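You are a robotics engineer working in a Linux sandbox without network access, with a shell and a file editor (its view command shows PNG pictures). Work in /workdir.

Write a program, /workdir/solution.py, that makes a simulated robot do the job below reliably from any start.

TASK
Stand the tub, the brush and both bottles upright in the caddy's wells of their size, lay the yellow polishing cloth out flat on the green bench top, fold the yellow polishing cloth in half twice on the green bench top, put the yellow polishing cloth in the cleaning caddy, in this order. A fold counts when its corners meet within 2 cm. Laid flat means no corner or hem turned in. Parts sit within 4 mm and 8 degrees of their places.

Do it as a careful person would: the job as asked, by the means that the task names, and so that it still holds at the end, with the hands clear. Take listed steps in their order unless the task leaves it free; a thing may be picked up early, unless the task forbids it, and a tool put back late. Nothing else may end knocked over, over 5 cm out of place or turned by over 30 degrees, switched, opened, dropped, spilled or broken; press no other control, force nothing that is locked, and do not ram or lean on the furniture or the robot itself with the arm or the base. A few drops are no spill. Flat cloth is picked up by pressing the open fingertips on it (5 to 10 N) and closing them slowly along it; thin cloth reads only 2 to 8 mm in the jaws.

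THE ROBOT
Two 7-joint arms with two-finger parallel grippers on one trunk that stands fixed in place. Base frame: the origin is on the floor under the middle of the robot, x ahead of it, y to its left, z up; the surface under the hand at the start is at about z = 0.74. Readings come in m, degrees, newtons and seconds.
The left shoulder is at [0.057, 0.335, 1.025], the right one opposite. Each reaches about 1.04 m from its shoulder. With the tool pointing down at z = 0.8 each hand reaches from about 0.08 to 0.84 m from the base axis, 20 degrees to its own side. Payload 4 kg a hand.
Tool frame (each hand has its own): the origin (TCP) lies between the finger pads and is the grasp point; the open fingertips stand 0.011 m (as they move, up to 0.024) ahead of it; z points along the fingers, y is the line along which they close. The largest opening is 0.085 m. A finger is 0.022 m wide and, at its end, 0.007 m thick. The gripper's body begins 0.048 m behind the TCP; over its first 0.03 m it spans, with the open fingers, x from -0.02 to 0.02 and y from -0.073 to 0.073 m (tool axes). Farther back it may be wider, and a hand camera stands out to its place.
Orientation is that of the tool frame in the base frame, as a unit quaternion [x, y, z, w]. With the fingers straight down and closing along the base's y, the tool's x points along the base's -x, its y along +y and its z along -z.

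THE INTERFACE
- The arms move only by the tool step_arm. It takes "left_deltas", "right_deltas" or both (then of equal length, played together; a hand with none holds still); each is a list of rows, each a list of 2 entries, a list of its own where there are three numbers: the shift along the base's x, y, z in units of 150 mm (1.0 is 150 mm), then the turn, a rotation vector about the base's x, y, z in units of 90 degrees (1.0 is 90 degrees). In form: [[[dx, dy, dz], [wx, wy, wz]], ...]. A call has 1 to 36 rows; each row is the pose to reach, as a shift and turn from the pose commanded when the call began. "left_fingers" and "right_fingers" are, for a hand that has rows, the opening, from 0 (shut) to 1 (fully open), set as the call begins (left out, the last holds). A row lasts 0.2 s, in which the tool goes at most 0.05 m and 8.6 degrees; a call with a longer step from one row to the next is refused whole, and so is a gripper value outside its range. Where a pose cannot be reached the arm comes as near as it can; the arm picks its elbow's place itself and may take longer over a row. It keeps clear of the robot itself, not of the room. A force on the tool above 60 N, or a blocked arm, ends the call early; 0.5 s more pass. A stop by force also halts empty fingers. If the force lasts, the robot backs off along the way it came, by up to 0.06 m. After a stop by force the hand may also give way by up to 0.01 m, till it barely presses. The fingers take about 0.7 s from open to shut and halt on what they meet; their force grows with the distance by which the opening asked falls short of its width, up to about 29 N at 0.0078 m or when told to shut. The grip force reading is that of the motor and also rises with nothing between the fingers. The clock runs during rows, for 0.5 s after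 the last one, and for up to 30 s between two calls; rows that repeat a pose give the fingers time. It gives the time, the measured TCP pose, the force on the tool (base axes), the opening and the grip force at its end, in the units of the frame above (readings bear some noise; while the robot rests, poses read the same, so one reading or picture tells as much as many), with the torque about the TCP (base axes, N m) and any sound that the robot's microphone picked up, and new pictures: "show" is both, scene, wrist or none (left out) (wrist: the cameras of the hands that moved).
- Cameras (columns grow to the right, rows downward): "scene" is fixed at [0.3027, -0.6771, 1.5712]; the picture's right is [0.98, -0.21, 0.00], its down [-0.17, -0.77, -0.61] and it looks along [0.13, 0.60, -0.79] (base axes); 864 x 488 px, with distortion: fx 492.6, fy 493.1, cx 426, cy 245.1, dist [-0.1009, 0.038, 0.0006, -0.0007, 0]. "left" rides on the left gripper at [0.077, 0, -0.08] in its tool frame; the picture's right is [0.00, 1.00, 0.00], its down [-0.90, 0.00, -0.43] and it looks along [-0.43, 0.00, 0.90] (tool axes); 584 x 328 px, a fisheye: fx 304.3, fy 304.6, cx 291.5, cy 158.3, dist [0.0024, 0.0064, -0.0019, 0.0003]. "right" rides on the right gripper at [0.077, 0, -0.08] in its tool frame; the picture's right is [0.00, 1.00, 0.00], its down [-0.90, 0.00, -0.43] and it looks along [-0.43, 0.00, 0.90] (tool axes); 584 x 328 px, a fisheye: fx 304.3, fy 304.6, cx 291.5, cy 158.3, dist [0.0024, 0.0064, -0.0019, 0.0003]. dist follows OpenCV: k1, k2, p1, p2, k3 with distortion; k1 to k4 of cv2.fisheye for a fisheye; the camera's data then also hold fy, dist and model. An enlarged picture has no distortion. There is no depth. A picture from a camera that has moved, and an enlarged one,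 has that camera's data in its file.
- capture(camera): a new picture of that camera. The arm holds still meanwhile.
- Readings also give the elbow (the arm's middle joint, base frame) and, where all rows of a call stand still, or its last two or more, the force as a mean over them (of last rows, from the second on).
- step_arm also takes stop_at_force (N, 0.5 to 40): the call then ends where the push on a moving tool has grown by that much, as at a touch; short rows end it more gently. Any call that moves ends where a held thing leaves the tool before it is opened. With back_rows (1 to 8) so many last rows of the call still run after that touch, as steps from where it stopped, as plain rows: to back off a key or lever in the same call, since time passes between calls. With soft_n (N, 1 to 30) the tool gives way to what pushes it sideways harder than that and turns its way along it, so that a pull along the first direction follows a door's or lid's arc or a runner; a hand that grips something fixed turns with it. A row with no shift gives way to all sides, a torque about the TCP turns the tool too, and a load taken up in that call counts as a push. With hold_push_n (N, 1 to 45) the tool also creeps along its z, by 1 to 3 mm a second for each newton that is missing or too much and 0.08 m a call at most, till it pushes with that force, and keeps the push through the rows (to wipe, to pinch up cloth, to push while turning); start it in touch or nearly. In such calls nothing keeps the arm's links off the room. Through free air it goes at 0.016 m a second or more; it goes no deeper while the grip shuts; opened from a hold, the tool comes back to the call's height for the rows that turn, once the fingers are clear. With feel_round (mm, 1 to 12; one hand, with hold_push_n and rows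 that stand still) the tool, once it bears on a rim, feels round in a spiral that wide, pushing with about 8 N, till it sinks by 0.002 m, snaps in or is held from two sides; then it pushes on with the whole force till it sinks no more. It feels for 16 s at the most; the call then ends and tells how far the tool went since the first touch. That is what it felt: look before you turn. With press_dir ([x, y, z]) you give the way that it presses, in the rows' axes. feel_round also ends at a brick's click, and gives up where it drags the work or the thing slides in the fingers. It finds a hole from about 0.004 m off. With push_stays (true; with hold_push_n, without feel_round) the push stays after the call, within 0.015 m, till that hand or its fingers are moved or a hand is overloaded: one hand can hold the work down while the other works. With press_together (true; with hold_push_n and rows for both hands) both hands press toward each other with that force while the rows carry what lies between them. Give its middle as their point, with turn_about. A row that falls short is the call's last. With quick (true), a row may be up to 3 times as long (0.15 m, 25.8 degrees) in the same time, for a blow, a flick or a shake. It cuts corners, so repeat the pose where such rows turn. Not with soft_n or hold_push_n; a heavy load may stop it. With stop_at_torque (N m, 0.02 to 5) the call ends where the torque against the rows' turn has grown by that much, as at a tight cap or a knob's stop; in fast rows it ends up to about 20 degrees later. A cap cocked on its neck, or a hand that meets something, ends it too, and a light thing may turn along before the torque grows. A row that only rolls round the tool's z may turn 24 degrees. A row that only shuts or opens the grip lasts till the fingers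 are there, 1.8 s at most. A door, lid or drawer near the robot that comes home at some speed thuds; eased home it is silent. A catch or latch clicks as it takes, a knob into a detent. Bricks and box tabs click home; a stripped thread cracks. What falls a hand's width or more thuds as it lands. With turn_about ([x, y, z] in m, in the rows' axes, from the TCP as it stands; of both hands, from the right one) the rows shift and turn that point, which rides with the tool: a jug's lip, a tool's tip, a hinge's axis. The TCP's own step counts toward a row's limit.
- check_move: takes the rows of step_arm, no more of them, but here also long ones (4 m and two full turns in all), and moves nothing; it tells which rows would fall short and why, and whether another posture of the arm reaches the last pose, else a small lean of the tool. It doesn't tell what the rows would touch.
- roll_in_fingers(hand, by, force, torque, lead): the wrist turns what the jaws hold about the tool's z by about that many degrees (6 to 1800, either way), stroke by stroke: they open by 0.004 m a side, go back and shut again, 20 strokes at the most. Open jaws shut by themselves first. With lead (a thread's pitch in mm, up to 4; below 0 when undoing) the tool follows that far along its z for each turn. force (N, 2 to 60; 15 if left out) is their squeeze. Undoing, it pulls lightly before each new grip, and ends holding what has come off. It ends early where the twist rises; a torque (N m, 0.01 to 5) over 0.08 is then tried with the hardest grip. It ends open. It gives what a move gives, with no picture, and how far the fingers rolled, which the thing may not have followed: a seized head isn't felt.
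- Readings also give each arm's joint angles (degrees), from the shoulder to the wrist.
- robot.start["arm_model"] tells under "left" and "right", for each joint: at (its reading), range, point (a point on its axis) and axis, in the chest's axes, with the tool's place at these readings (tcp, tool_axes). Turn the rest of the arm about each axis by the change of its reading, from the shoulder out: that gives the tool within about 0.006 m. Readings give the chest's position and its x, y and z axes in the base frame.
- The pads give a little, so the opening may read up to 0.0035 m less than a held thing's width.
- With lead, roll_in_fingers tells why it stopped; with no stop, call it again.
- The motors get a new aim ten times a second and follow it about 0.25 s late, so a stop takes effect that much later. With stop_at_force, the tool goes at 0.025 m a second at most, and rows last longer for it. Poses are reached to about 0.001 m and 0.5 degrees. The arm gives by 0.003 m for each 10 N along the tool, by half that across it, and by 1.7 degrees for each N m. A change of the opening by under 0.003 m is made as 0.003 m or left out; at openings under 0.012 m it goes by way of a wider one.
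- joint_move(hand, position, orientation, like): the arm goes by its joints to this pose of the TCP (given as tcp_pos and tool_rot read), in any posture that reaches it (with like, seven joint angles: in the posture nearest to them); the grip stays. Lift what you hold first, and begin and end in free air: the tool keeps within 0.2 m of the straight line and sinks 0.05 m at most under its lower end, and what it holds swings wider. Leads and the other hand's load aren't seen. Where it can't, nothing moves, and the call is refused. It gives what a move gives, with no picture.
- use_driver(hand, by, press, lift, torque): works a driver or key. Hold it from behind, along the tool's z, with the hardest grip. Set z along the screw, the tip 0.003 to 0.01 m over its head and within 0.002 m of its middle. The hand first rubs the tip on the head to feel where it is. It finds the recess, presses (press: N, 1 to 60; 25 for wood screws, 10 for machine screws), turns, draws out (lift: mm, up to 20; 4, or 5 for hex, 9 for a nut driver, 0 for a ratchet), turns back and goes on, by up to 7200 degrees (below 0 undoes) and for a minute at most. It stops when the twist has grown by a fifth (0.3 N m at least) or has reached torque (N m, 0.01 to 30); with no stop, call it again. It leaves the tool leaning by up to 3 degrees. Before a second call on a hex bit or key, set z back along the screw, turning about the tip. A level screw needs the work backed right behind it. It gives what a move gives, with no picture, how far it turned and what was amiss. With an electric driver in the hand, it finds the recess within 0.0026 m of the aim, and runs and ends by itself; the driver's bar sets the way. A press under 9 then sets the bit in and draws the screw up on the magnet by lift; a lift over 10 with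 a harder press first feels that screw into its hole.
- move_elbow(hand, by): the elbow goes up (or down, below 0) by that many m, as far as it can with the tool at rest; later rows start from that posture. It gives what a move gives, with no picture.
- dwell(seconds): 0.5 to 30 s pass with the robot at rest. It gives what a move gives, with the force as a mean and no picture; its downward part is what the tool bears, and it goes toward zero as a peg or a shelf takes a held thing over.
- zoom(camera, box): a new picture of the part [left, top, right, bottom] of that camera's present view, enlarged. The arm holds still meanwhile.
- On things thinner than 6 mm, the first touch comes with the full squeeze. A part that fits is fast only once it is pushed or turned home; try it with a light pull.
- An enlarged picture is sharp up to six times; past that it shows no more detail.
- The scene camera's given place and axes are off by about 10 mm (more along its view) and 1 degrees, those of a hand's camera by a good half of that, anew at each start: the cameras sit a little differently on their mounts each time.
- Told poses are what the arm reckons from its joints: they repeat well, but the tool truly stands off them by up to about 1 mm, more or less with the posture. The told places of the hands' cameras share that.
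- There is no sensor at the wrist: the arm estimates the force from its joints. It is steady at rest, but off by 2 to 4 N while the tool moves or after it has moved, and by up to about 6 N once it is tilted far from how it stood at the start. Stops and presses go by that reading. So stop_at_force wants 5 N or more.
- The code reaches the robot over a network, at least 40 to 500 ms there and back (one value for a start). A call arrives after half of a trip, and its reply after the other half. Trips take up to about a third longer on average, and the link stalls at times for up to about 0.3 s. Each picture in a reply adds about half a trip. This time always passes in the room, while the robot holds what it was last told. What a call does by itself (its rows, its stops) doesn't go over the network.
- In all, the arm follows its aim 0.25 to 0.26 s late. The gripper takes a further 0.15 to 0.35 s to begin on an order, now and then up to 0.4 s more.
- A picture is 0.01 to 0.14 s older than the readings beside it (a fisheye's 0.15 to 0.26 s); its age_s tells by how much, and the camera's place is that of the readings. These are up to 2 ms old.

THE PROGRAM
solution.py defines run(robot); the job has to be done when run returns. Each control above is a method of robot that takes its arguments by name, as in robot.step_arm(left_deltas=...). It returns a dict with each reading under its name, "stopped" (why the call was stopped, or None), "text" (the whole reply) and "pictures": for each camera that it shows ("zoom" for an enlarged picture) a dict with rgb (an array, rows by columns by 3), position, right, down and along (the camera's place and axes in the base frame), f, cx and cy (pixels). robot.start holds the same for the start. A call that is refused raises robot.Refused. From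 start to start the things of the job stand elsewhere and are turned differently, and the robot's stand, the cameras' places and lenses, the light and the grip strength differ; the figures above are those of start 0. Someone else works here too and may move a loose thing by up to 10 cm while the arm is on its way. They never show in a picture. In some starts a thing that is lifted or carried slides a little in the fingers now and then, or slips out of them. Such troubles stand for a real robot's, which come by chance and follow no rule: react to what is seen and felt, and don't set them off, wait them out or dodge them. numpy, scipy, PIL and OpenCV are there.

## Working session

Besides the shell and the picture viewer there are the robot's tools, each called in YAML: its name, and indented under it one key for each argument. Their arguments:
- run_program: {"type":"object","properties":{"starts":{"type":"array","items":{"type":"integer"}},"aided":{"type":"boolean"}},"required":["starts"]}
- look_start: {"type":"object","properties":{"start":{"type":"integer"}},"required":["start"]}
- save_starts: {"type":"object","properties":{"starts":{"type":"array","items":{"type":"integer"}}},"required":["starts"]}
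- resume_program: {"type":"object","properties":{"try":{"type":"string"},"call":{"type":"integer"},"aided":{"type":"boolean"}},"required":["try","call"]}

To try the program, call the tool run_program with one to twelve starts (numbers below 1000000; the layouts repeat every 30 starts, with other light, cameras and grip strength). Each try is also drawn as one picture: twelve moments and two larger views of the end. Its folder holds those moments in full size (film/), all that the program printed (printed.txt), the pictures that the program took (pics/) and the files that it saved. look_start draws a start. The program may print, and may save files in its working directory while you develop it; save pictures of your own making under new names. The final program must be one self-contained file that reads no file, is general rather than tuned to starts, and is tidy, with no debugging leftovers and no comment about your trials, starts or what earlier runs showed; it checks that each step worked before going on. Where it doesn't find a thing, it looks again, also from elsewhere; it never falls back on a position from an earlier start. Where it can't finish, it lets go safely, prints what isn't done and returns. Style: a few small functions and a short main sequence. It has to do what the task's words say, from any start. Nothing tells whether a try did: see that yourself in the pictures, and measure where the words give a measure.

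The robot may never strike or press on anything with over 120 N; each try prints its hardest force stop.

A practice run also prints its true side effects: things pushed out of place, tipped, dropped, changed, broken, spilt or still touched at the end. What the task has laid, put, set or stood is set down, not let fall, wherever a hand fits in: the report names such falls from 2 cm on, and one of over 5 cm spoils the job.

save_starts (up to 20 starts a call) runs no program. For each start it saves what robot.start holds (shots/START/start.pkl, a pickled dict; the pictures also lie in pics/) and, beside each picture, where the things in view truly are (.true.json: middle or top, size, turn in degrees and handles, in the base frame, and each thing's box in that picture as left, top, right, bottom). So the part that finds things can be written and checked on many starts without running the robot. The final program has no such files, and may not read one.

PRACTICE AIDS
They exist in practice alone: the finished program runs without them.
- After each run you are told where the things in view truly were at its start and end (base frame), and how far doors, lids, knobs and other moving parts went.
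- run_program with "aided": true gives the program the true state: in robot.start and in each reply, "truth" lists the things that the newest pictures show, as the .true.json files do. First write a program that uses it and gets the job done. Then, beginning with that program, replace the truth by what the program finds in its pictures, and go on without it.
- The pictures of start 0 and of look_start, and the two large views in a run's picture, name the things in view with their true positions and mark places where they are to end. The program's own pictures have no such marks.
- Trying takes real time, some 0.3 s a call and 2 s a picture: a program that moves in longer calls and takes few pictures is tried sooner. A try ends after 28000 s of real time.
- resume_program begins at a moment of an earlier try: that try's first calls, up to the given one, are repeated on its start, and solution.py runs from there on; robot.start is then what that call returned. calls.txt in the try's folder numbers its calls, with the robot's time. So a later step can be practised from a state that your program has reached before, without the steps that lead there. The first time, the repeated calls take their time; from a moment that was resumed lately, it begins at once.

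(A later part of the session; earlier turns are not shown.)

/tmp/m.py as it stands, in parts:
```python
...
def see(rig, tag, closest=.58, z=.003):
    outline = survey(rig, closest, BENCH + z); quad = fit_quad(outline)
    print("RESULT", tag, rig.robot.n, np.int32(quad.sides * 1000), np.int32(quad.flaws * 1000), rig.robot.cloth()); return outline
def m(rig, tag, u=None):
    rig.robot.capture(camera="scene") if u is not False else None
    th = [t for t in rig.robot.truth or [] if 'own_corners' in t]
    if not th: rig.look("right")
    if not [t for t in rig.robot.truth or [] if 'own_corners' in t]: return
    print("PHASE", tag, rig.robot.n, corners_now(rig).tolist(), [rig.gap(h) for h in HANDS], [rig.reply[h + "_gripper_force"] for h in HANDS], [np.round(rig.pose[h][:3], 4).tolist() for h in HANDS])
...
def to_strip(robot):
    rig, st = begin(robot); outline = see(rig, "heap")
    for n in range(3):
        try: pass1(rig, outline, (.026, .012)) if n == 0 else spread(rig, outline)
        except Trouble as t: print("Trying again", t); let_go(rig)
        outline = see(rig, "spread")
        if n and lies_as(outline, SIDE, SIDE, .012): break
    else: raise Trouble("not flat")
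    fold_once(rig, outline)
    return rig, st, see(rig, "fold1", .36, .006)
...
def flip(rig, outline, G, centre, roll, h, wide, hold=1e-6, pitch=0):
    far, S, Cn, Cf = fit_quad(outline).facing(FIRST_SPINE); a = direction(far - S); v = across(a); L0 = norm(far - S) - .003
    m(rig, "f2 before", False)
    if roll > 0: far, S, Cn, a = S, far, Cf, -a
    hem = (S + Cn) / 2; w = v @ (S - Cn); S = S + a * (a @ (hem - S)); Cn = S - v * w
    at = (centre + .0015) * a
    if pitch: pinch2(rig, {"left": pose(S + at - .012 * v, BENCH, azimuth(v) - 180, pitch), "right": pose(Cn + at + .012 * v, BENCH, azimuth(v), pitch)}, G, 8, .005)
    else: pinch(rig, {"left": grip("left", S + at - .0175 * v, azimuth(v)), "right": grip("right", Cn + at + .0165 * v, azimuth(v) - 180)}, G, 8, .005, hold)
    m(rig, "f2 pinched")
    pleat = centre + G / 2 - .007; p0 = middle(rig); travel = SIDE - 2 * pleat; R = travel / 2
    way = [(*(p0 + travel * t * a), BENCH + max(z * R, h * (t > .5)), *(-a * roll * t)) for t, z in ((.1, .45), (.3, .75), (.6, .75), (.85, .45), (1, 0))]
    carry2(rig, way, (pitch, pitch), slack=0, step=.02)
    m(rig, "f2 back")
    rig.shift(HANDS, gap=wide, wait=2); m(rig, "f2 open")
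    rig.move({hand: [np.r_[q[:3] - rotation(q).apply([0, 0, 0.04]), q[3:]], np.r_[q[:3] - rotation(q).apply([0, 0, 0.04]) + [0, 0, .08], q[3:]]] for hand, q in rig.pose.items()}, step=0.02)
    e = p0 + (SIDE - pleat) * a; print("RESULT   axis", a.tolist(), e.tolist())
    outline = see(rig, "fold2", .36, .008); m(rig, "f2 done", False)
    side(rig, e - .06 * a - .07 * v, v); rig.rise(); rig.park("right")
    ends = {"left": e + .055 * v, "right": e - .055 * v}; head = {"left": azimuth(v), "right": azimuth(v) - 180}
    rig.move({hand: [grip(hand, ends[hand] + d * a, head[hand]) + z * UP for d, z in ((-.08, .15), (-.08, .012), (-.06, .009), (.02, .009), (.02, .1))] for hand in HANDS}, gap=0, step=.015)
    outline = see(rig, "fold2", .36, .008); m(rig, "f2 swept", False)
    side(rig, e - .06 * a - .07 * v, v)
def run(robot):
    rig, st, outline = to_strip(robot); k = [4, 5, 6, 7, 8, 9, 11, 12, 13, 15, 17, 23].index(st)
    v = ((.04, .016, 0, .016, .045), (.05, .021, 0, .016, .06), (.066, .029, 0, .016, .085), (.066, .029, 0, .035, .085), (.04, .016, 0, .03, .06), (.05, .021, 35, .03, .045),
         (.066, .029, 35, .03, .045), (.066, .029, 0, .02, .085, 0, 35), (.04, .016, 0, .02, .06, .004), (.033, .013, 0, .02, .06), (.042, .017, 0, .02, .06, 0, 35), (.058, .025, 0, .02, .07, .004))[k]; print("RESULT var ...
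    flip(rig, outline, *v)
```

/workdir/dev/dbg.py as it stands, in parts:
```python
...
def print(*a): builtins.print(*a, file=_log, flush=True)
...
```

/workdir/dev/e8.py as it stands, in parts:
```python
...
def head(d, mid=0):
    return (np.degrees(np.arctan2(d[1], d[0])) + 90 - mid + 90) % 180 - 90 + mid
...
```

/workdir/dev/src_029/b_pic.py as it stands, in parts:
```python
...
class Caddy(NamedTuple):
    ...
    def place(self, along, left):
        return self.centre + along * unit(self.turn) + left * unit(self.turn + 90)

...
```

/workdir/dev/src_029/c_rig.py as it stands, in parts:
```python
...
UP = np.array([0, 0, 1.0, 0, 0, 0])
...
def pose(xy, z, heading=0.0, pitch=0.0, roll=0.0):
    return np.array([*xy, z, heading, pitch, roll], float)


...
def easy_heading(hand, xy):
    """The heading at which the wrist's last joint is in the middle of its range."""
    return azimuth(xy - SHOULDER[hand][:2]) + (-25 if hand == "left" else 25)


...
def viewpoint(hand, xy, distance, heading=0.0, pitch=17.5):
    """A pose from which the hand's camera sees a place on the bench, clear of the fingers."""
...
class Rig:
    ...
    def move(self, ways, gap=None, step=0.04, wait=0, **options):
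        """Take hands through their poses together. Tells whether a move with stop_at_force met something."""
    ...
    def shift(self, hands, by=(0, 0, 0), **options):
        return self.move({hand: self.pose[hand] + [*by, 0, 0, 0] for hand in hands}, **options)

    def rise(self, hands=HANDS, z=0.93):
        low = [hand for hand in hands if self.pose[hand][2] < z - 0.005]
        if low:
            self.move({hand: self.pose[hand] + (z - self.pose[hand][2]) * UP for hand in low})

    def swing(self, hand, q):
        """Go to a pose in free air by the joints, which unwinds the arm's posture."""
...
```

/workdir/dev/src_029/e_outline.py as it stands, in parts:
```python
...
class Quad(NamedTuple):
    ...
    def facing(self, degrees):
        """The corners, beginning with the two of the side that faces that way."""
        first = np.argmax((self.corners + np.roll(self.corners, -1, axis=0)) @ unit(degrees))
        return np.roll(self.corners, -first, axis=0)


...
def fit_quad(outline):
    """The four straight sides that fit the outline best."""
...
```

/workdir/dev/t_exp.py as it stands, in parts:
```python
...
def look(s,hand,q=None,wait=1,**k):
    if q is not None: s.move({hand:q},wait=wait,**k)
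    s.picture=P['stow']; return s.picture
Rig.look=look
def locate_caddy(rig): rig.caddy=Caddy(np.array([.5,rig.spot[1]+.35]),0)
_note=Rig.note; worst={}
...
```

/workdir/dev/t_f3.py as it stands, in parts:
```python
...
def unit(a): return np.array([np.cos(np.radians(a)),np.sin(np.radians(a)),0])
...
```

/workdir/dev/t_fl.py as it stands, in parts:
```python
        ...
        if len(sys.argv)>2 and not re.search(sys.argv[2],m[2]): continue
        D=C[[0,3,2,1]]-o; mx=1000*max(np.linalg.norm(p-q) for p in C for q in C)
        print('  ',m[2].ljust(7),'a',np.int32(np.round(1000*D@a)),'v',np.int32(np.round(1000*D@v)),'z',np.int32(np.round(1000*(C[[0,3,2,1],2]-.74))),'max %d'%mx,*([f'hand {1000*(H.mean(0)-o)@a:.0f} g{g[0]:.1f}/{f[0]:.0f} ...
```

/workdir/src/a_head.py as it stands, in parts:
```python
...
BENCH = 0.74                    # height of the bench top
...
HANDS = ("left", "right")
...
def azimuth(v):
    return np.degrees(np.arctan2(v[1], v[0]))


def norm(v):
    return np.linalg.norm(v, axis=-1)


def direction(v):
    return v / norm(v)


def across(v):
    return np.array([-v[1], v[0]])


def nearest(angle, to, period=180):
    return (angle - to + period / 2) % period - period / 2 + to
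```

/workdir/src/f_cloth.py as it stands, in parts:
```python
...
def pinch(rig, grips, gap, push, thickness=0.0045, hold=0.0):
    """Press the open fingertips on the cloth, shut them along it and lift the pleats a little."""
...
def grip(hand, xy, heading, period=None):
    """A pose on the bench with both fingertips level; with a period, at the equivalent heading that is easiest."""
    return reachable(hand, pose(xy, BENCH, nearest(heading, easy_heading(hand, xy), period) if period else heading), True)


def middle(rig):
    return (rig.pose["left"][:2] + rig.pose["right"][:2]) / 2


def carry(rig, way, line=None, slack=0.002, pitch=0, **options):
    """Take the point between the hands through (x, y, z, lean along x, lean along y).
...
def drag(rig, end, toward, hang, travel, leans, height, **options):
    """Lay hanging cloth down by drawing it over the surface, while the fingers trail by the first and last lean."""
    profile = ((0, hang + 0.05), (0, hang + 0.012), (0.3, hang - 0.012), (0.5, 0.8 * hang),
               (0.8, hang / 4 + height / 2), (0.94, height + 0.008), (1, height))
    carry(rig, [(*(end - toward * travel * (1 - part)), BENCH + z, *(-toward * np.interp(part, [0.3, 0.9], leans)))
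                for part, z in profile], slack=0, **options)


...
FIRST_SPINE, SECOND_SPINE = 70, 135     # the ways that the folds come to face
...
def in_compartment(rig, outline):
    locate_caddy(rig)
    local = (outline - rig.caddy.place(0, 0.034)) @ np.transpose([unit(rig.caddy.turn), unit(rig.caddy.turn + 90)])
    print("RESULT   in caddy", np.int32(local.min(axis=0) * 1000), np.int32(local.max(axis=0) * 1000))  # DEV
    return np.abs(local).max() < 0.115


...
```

View /workdir/pics/v.png

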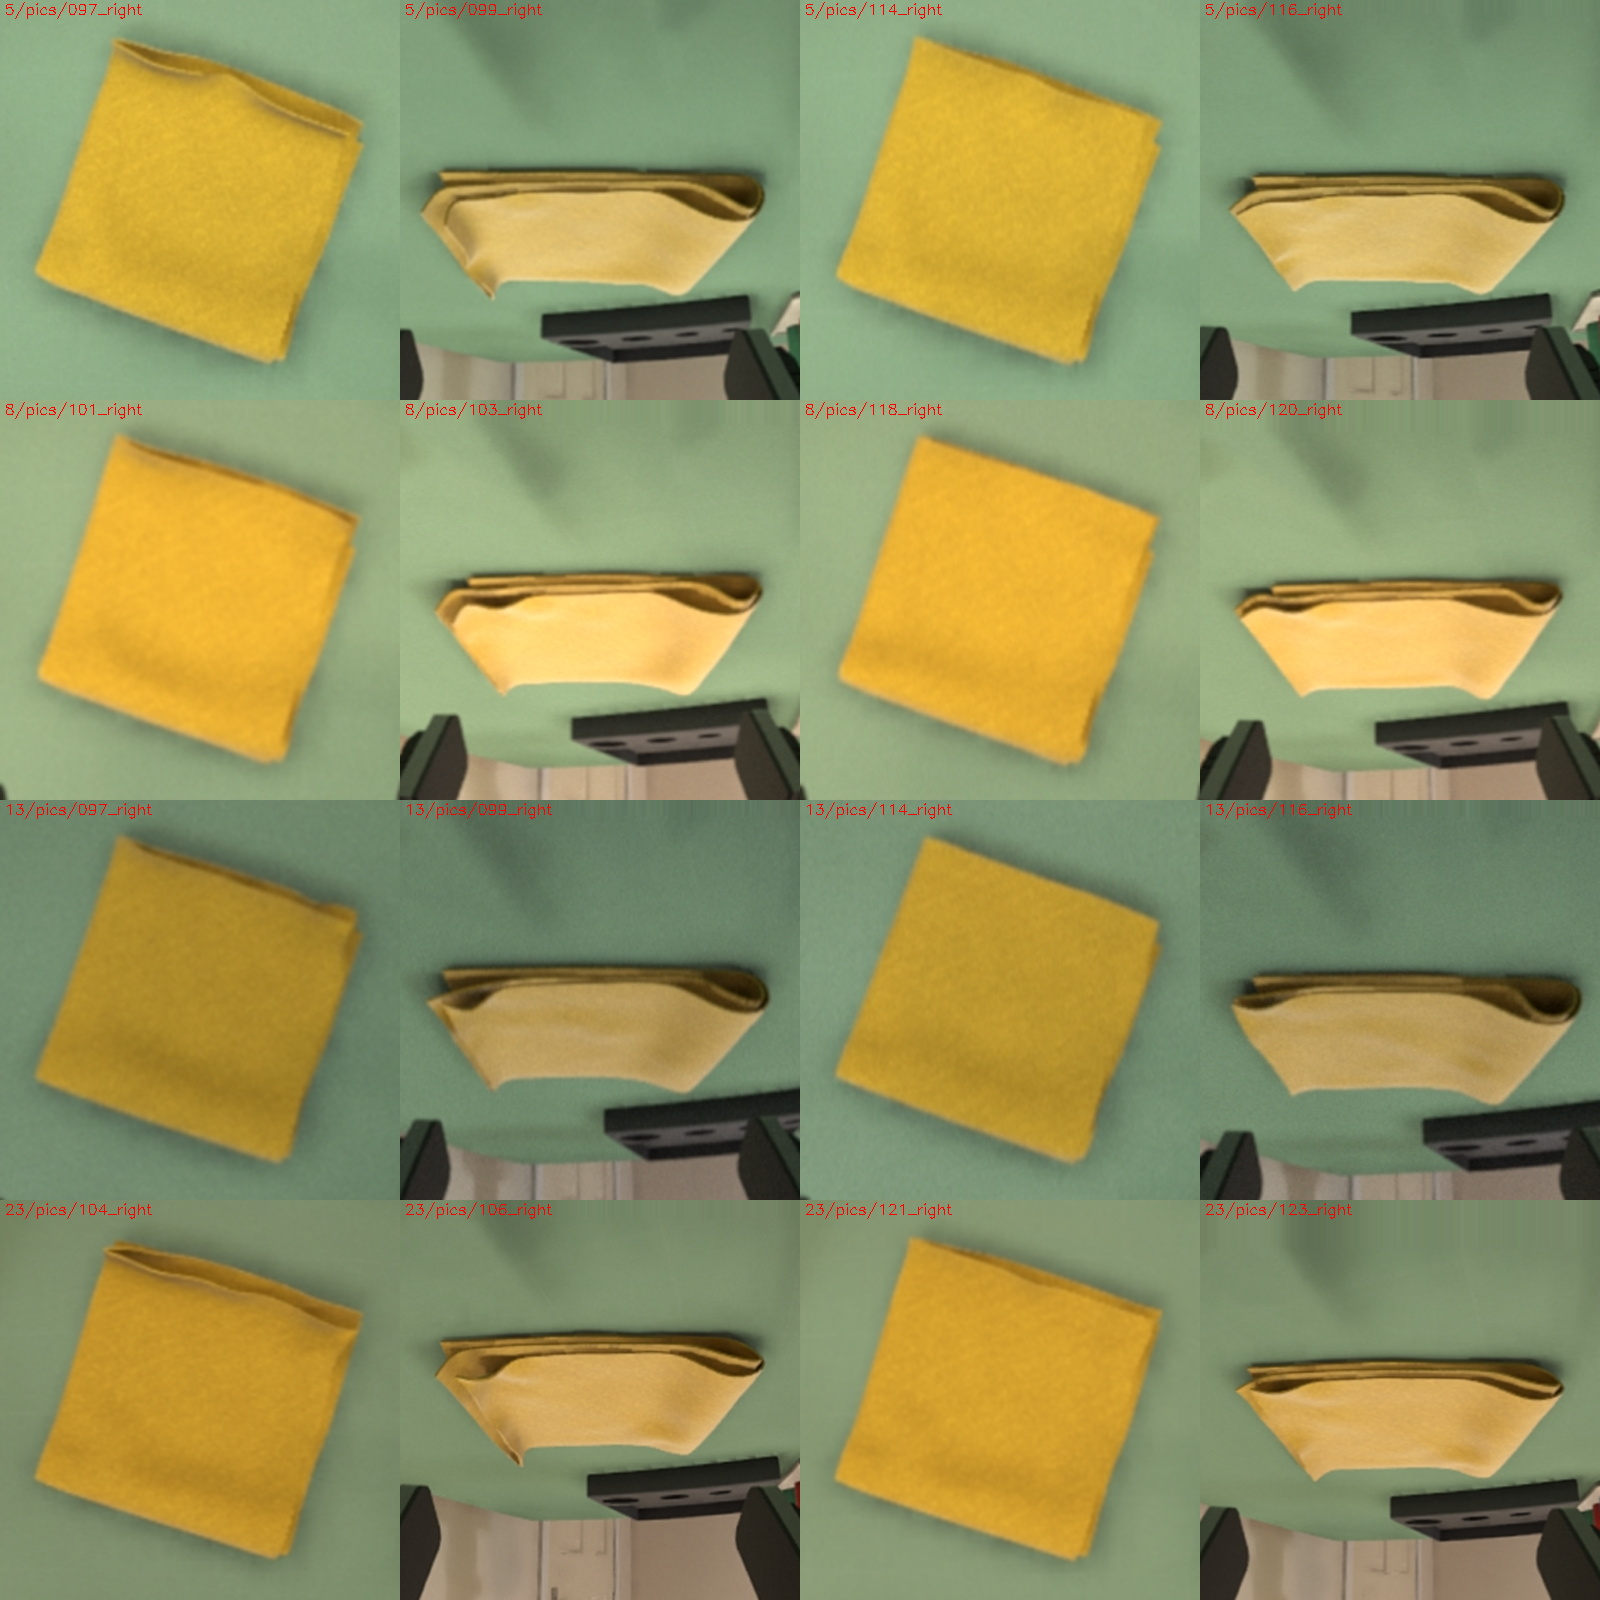

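```bash
cd /workdir
cat > dev/e23.py <<'E'
def side(rig, xy, v):
    rig.rise()
    rig.swing("right", viewpoint("right", xy, .2, nearest(azimuth(-v), easy_heading("right", xy), 360), -42)); rig.look("right")
def edge_pinch(rig, left, right, a, G, centre, push, thick, hold, inset=.017):
    v = direction(left - right); v = across(a) * np.sign(across(a) @ v); hem = (left + right) / 2; w = v @ (left - right) / 2 - inset; at = hem + (centre + .0015) * a
    pinch(rig, {"left": grip("left", at + w * v, azimuth(v)), "right": grip("right", at - w * v, azimuth(v) - 180)}, G, push, thick, hold)
def stroke(rig, e, a, z, floor=0):
    v = direction(rig.pose["left"][:2] - rig.pose["right"][:2]); ends = {"left": e + .06 * v, "right": e - .06 * v}; head = {h: rig.pose[h][3] for h in HANDS}
    def at(hand, d, z):
        q = grip(hand, ends[hand] + d * a, head[hand]); return q + (floor + z + .011 * abs(np.sin(np.radians(q[4])))) * UP
    rig.move({hand: [at(hand, -.065, .045)] for hand in HANDS}, gap=0, wait=2)
    rig.move({hand: [at(hand, d, h) for d, h in ((-.06, z + .002), (-.04, z), (.004, z), (.012, z + .003), (.012, .05))] for hand in HANDS}, step=.008)
def flip(rig, outline, G, h, hold, zs):
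    far, S, Cn, Cf = fit_quad(outline).facing(FIRST_SPINE); a = direction(far - S); v = across(a); centre = G / 2 - .004
    m(rig, "f2 before", False)
    edge_pinch(rig, S, Cn, a, G, centre, 8, .005, hold)
    m(rig, "f2 pinched")
    pleat = .032 + (G - .04) * 1.4; p0 = middle(rig); travel = .304 - 2 * pleat - (h - .02) * .6; R = travel / 2
    way = [(*(p0 + travel * t * a - .003 * t * v), BENCH + max(z * R, h * (t > .5))) for t, z in ((.1, .45), (.3, .75), (.6, .75), (.85, .45), (1, 0))]
    carry(rig, way[:-1], slack=0, step=.02); rig.look("right"); rig.look("left")
    carry(rig, way[-1:], slack=0, step=.02)
    m(rig, "f2 back")
    rig.shift(HANDS, gap=.06, wait=2); rig.shift(HANDS, [0, 0, .045], step=.015, wait=2); m(rig, "f2 open")
    e = p0 + (.316 - pleat) * a - .003 * v
    stroke(rig, e, a, zs); m(rig, "f2 swept")
    return e, a
def stow2(rig, outline, a, kind, G, centre, lean=0):
    C = fit_quad(outline).facing(FIRST_SPINE); locate_caddy(rig); mid = rig.caddy.place(0, .04)
    m(rig, "f2 tbefore")
    a = direction(C[0] - C[1])
    if kind == "spine": edge_pinch(rig, C[1], C[2], a, G, centre, 10, .009, 1e-6, .0195); toward = -unit(rig.caddy.turn); line = azimuth(toward) - 90; pleat = centre + G / 2 - .005
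    else:
        edge_pinch(rig, C[0], C[3], -a, G, centre, 10, .008, 1e-6, .0195); pleat = G - .01
        toward = -unit(rig.caddy.turn) if kind == "flip" else unit(rig.caddy.turn + 90); line = azimuth(toward) + (-90 if kind == "flip" else 90)
    m(rig, "f2 tpinched")
    hang = .158 - pleat; end = mid + (hang - .079) * toward + (.005 if kind == "spine" else 0) * toward; travel = hang + .04
    carry(rig, [(*middle(rig), .98), (*(end - travel * toward), .98, *(-lean * toward))], line, step=0.03)
    m(rig, "f2 thang")
    drag(rig, end, toward, hang + .004, travel, (lean, 0), .024 if kind == "flip" else .014, pitch=8 * (kind != "plain"), step=0.015)
    m(rig, "f2 tlaid")
    if kind == "flip":
        rig.shift(HANDS, gap=.06, wait=2); rig.shift(HANDS, [0, 0, .045], step=.015, wait=2); m(rig, "f2 topen")
        stroke(rig, mid + .075 * toward, toward, .009, .004)
    else:
        rig.shift(HANDS, gap=0.04, wait=2); m(rig, "f2 topen")
        rig.shift(HANDS, [*(0.04 * toward), .004 if kind == "spine" else -.001], step=0.01)
    outline = see(rig, "stow", .36, .012); m(rig, "f2 tdone", False)
    in_compartment(rig, outline)
def run(robot):
    rig, st, outline = to_strip(robot); k = [4, 5, 6, 7, 8, 9, 11, 12, 13, 15, 17, 23].index(st)
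    f = ((.04, .02, .004, .008), (.04, .02, 1e-6, .007), (.046, .02, .004, .007), (.04, .02, .0055, .0065))[k % 4]
    t = (("spine", .085, .035), ("flip", .05, .021), ("plain", .066, .029), ("spine", .06, .026), ("plain", .05, .021), ("flip", .058, .025),
         ("spine", .085, .035), ("flip", .05, .021), ("plain", .058, .025), ("spine", .06, .026), ("flip", .044, .018), ("spine", .075, .033))[k]
    print("RESULT variant", f, t)
    e, a = flip(rig, outline, *f)
    outline = see(rig, "fold2", .36, .008); m(rig, "f2 done", False)
    stow2(rig, outline, a, *t)
E
sed -i 's/if n and lies_as(outline, SIDE, SIDE, .012): break/if n and lies_as(outline, SIDE, SIDE, .012) and fit_quad(outline).sides.min() > .304: break/; s/for n in range(3):/for n in range(4):/' dev/common.py
python3 - <<'E'
s=open('/workdir/dev/t_fl.py').read()
s=s.replace("        D=C[[0,3,2,1]]-o;","        if m[2] in('thang',): a,v,o=np.array([0,0,-1.]),(H[0]-H[1])/np.linalg.norm(H[0]-H[1]),H.mean(0)\n        if m[2]=='tlaid': v=(H[0]-H[1]); v[2]=0; v/=np.linalg.norm(v); a=np.array([v[1],-v[0],0]); o=H.mean(0)\n        D=C[[0,3,2,1]]-o;").replace("in('pinched','back')","in('pinched','back','tpinched','thang')")
open('/workdir/dev/t_fl.py','w').write(s)
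E
cat dev/common.py dev/e23.py > /tmp/e.py; ST='(4,5,6)' python3 dev/t_exp.py /tmp/e.py 2>&1 | grep -E 'tlaid|time|Err|line|tpinch' | cut -c1-20,80-250;  cat dev/known.py dev/common.py dev/e23.py > /tmp/m.py; dev/build.sh /tmp/m.py
```

```text
  File "/workdir/dev
    worst.clear(); rk:v for k,v in worst.items() if v<.06})
  File "<string>", l
  File "<string>", l
  File "<string>", l
IndexError: list ind
```

```bash
cd /workdir; ST='(4,5,6)' python3 dev/t_exp.py /tmp/e.py 2>&1 | tail -8 | cut -c1-200
```

```text
Traceback (most recent call last):
  File "/workdir/dev/t_exp.py", line 30, in <module>
    worst.clear(); robot=M2(f'x_start{st}'); run(robot); print('time',robot.t,{k:v for k,v in worst.items() if v<.06})
                                             ~~~^^^^^^^
  File "<string>", line 151, in run
  File "<string>", line 117, in flip
  File "<string>", line 705, in carry
IndexError: list index out of range
```

```bash
cd /workdir; sed -i 's/carry(rig, way\[-1:\], slack=0/carry(rig, way[-1:] * 2, slack=0/' dev/e23.py; cat dev/common.py dev/e23.py > /tmp/e.py; ST='(4,5,6)' python3 dev/t_exp.py /tmp/e.py 2>&1 | grep -E 'tlaid|time|Err|line|tpinch' | cut -c1-20,80-250;  cat dev/known.py dev/common.py dev/e23.py > /tmp/m.py; dev/build.sh /tmp/m.py; grep -n "class Caddy" -A22 src/d_items.py
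```

```text
PHASE f2 tpinched 0 .0, 0.0]] [0.003, 0.003] [0.1, 0.1] [[0.5341, -0.1963, 0.748], [0.4482, -0.2807, 0.748]]
PHASE f2 tlaid 0 [[0 0.0]] [0.003, 0.003] [0.1, 0.1] [[0.4885, 0.2142, 0.754], [0.4885, 0.0958, 0.754]]
time 117.2 {'pinch':float64(0.047), 'flip': np.float64(0.058), 'stow2': np.float64(0.047)}
PHASE f2 tpinched 0 .0, 0.0]] [0.003, 0.003] [0.1, 0.0] [[0.606, -0.2694, 0.7567], [0.5191, -0.3548, 0.7567]]
PHASE f2 tlaid 0 [[0 0.0]] [0.003, 0.003] [0.1, 0.0] [[0.461, 0.2149, 0.764], [0.461, 0.0951, 0.764]]
time 124.2 {'pinch':float64(0.046), 'flip': np.float64(0.058), 'stroke': np.float64(0.046), 'stow2': np.float64(0.048)}
PHASE f2 tpinched 0 .0, 0.0]] [0.003, 0.003] [0.0, 0.1] [[0.6003, -0.2637, 0.7533], [0.5135, -0.3491, 0.7533]]
PHASE f2 tlaid 0 [[0 0.0]] [0.003, 0.003] [0.0, 0.1] [[0.4401, 0.178, 0.754], [0.5599, 0.178, 0.754]]
time 121.89999999999, 'rise': np.float64(0.032), 'flip': np.float64(0.054), 'stow2': np.float64(0.034)}
```

```bash
cd /workdir; grep -n "Caddy" src/*.py | head; sed -i 's/rig.spot\[1\]+.35\]),0)/rig.spot[1]+.35]),-90)/' dev/t_exp.py; ST='(4,5,6)' python3 dev/t_exp.py /tmp/e.py 2>&1 | grep -E 'tlaid|time|Err|line|tpinch' | cut -c1-20,80-250; grep -h "in caddy" runs/033_start12/log.txt; sed -n 1,75p src/d_items.py
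```

```text
src/b_pic.py:81:class Caddy(NamedTuple):
src/b_pic.py:105:            best = (scores.max(), Caddy(points[peak(scores)], nearest(turn, facing)))
PHASE f2 tpinched 0 .0, 0.0]] [0.003, 0.003] [0.1, 0.1] [[0.5341, -0.1963, 0.748], [0.4482, -0.2807, 0.748]]
PHASE f2 tlaid 0 [[0 0.0]] [0.003, 0.003] [0.1, 0.1] [[0.5992, 0.1265, 0.754], [0.4808, 0.1265, 0.754]]
time 116.4 {'pinch':float64(0.052), 'flip': np.float64(0.058), 'stow2': np.float64(0.047)}
PHASE f2 tpinched 0 .0, 0.0]] [0.003, 0.003] [0.1, 0.0] [[0.606, -0.2694, 0.7567], [0.5191, -0.3548, 0.7567]]
PHASE f2 tlaid 0 [[0 0.0]] [0.003, 0.003] [0.1, 0.0] [[0.5999, 0.154, 0.764], [0.4801, 0.154, 0.764]]
time 122.8 {'pinch':float64(0.051), 'flip': np.float64(0.058), 'stroke': np.float64(0.046), 'stow2': np.float64(0.048)}
PHASE f2 tpinched 0 .0, 0.0]] [0.003, 0.003] [0.0, 0.1] [[0.6003, -0.2637, 0.7533], [0.5135, -0.3491, 0.7533]]
PHASE f2 tlaid 0 [[0 0.0]] [0.003, 0.003] [0.0, 0.1] [[0.563, 0.1749, 0.754], [0.563, 0.0551, 0.754]]
time 117.6 {'pinch':float64(0.047), 'flip': np.float64(0.054), 'stow2': np.float64(0.046)}
RESULT   in caddy [-94 -80] [ 61 111]
# ---------------------------------------------------------------- the caddy and its items

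GRASP_Z = RIM + 0.007           # fingertips just over the caddy's top when the item is seated
HOVER = 0.115                   # lift that clears the tallest item


def search(rig, hand, around, find, what, distance=0.52, pitch=17.5, gap=OPEN):
    """What `find` makes of the first picture in which it finds anything, trying several viewpoints."""
    rig.park(OTHER[hand])
    for shift, heading in (((0, 0), 0), ((0.1, 0), 0), ((0, -0.1), -60), ((0, 0.1), 60), ((-0.08, 0), 0), ((0.15, 0), -90)):
        found = find(rig.look(hand, viewpoint(hand, np.add(around, shift), distance, heading, pitch), gap=gap, wait=3))
        if found is not None:
            return found
    raise Trouble(f"the {what} was not found")


def locate_caddy(rig):
    rig.caddy = search(rig, "left", rig.caddy.centre, lambda picture: find_caddy(picture, rig.caddy.turn), "caddy", gap=None)


def calibrate(rig, hand):
    """Find the hand camera's true place on its mount by seeing the empty wells from all sides."""
    for _ in range(3):
        rig.caddy = search(rig, hand, rig.caddy.centre if rig.caddy else (0.5, 0.13), find_empty_caddy, "caddy")
        sightings = []
        for distance, heading, pitch in ((0.45, 0, 17.5), (0.26, 90, 0), (0.3, 0, 17.5), (0.26, -90, 0)):
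            picture = rig.look(hand, viewpoint(hand, rig.caddy.place(0, -0.11), distance, heading, pitch))
            found = {item: find_well(picture, item.radius + PLAY, rig.caddy.well(item), 0.02) for item in ITEMS}
            sightings += [(picture.raw, item, picture.pixel(np.r_[xy, RIM])) for item, (xy, score) in found.items() if score > 0.75]
        mount, misfit = fit_mount(sightings) if len(sightings) >= 14 else (None, np.inf)
        print("RESULT mount", hand, len(sightings), mount is not None and mount * [1000, 1000, 1000, 57.3, 57.3, 57.3], misfit)  # DEV
        if misfit < 1.5:
            rig.mount[hand] = mount
            return
    raise Trouble(f"the {hand} camera could not be calibrated")


def locate_item(rig, item, heading):
    """The exact place where the item stands, from two pictures of it."""
    near = search(rig, "left", rig.caddy.centre - [0.16, 0], lambda picture: spot_item(picture, item), item.name, 0.42, -8)
    pictures, planes = [], []
    for side in (-heading, heading):
        pictures.append(rig.look("left", reachable("left", pose(near + 0.045 * unit(side), GRASP_Z + HOVER, side), True)))
        near = spot_item(pictures[-1], item)
        if near is None:
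            raise Trouble(f"the {item.name} was no longer there")
        normal = across(direction(near - pictures[-1].position[:2]))
        planes.append((normal, normal @ near))
    near = np.linalg.solve(*zip(*planes))
    for _ in range(2):
        near = np.linalg.solve(*zip(*(sight_item(picture, item, near) for picture in pictures)))
    print("RESULT", item.name, near, "overlap", np.array([overlap(picture, item, np.r_[near, FLOOR]) for picture in pictures]))  # DEV
    if min(overlap(picture, item, np.r_[near, FLOOR]) for picture in pictures) < 0.3:
        raise Trouble(f"the {item.name} was not seen standing")
    return near


def holds(rig, item):
    return abs(rig.gap("left") - 2 * item.radius) < 0.005


def grasp_item(rig, item, q):
    """Take the item that stands at that pose and lift it. Returns its foot's place relative to the fingertips."""
    rig.move({"left": [q + HOVER * UP, q + 0.07 * UP]}, gap=2 * item.radius + 0.016)
    if rig.move({"left": q}, step=0.015, stop_at_force=12):
        raise Trouble(f"the way down to the {item.name} was blocked")
    rig.move({"left": q})
    rig.shift(["left"], gap=2 * item.radius - 0.008)
    if not holds(rig, item):
        raise Trouble(f"the {item.name} was missed")
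    held = rig.pose["left"].copy()
    rig.shift(["left"], [0, 0, HOVER], step=0.025)
    return np.r_[np.dot(q[:2] - held[:2], unit(held[3])) * unit(held[3]), FLOOR - held[2]]
```

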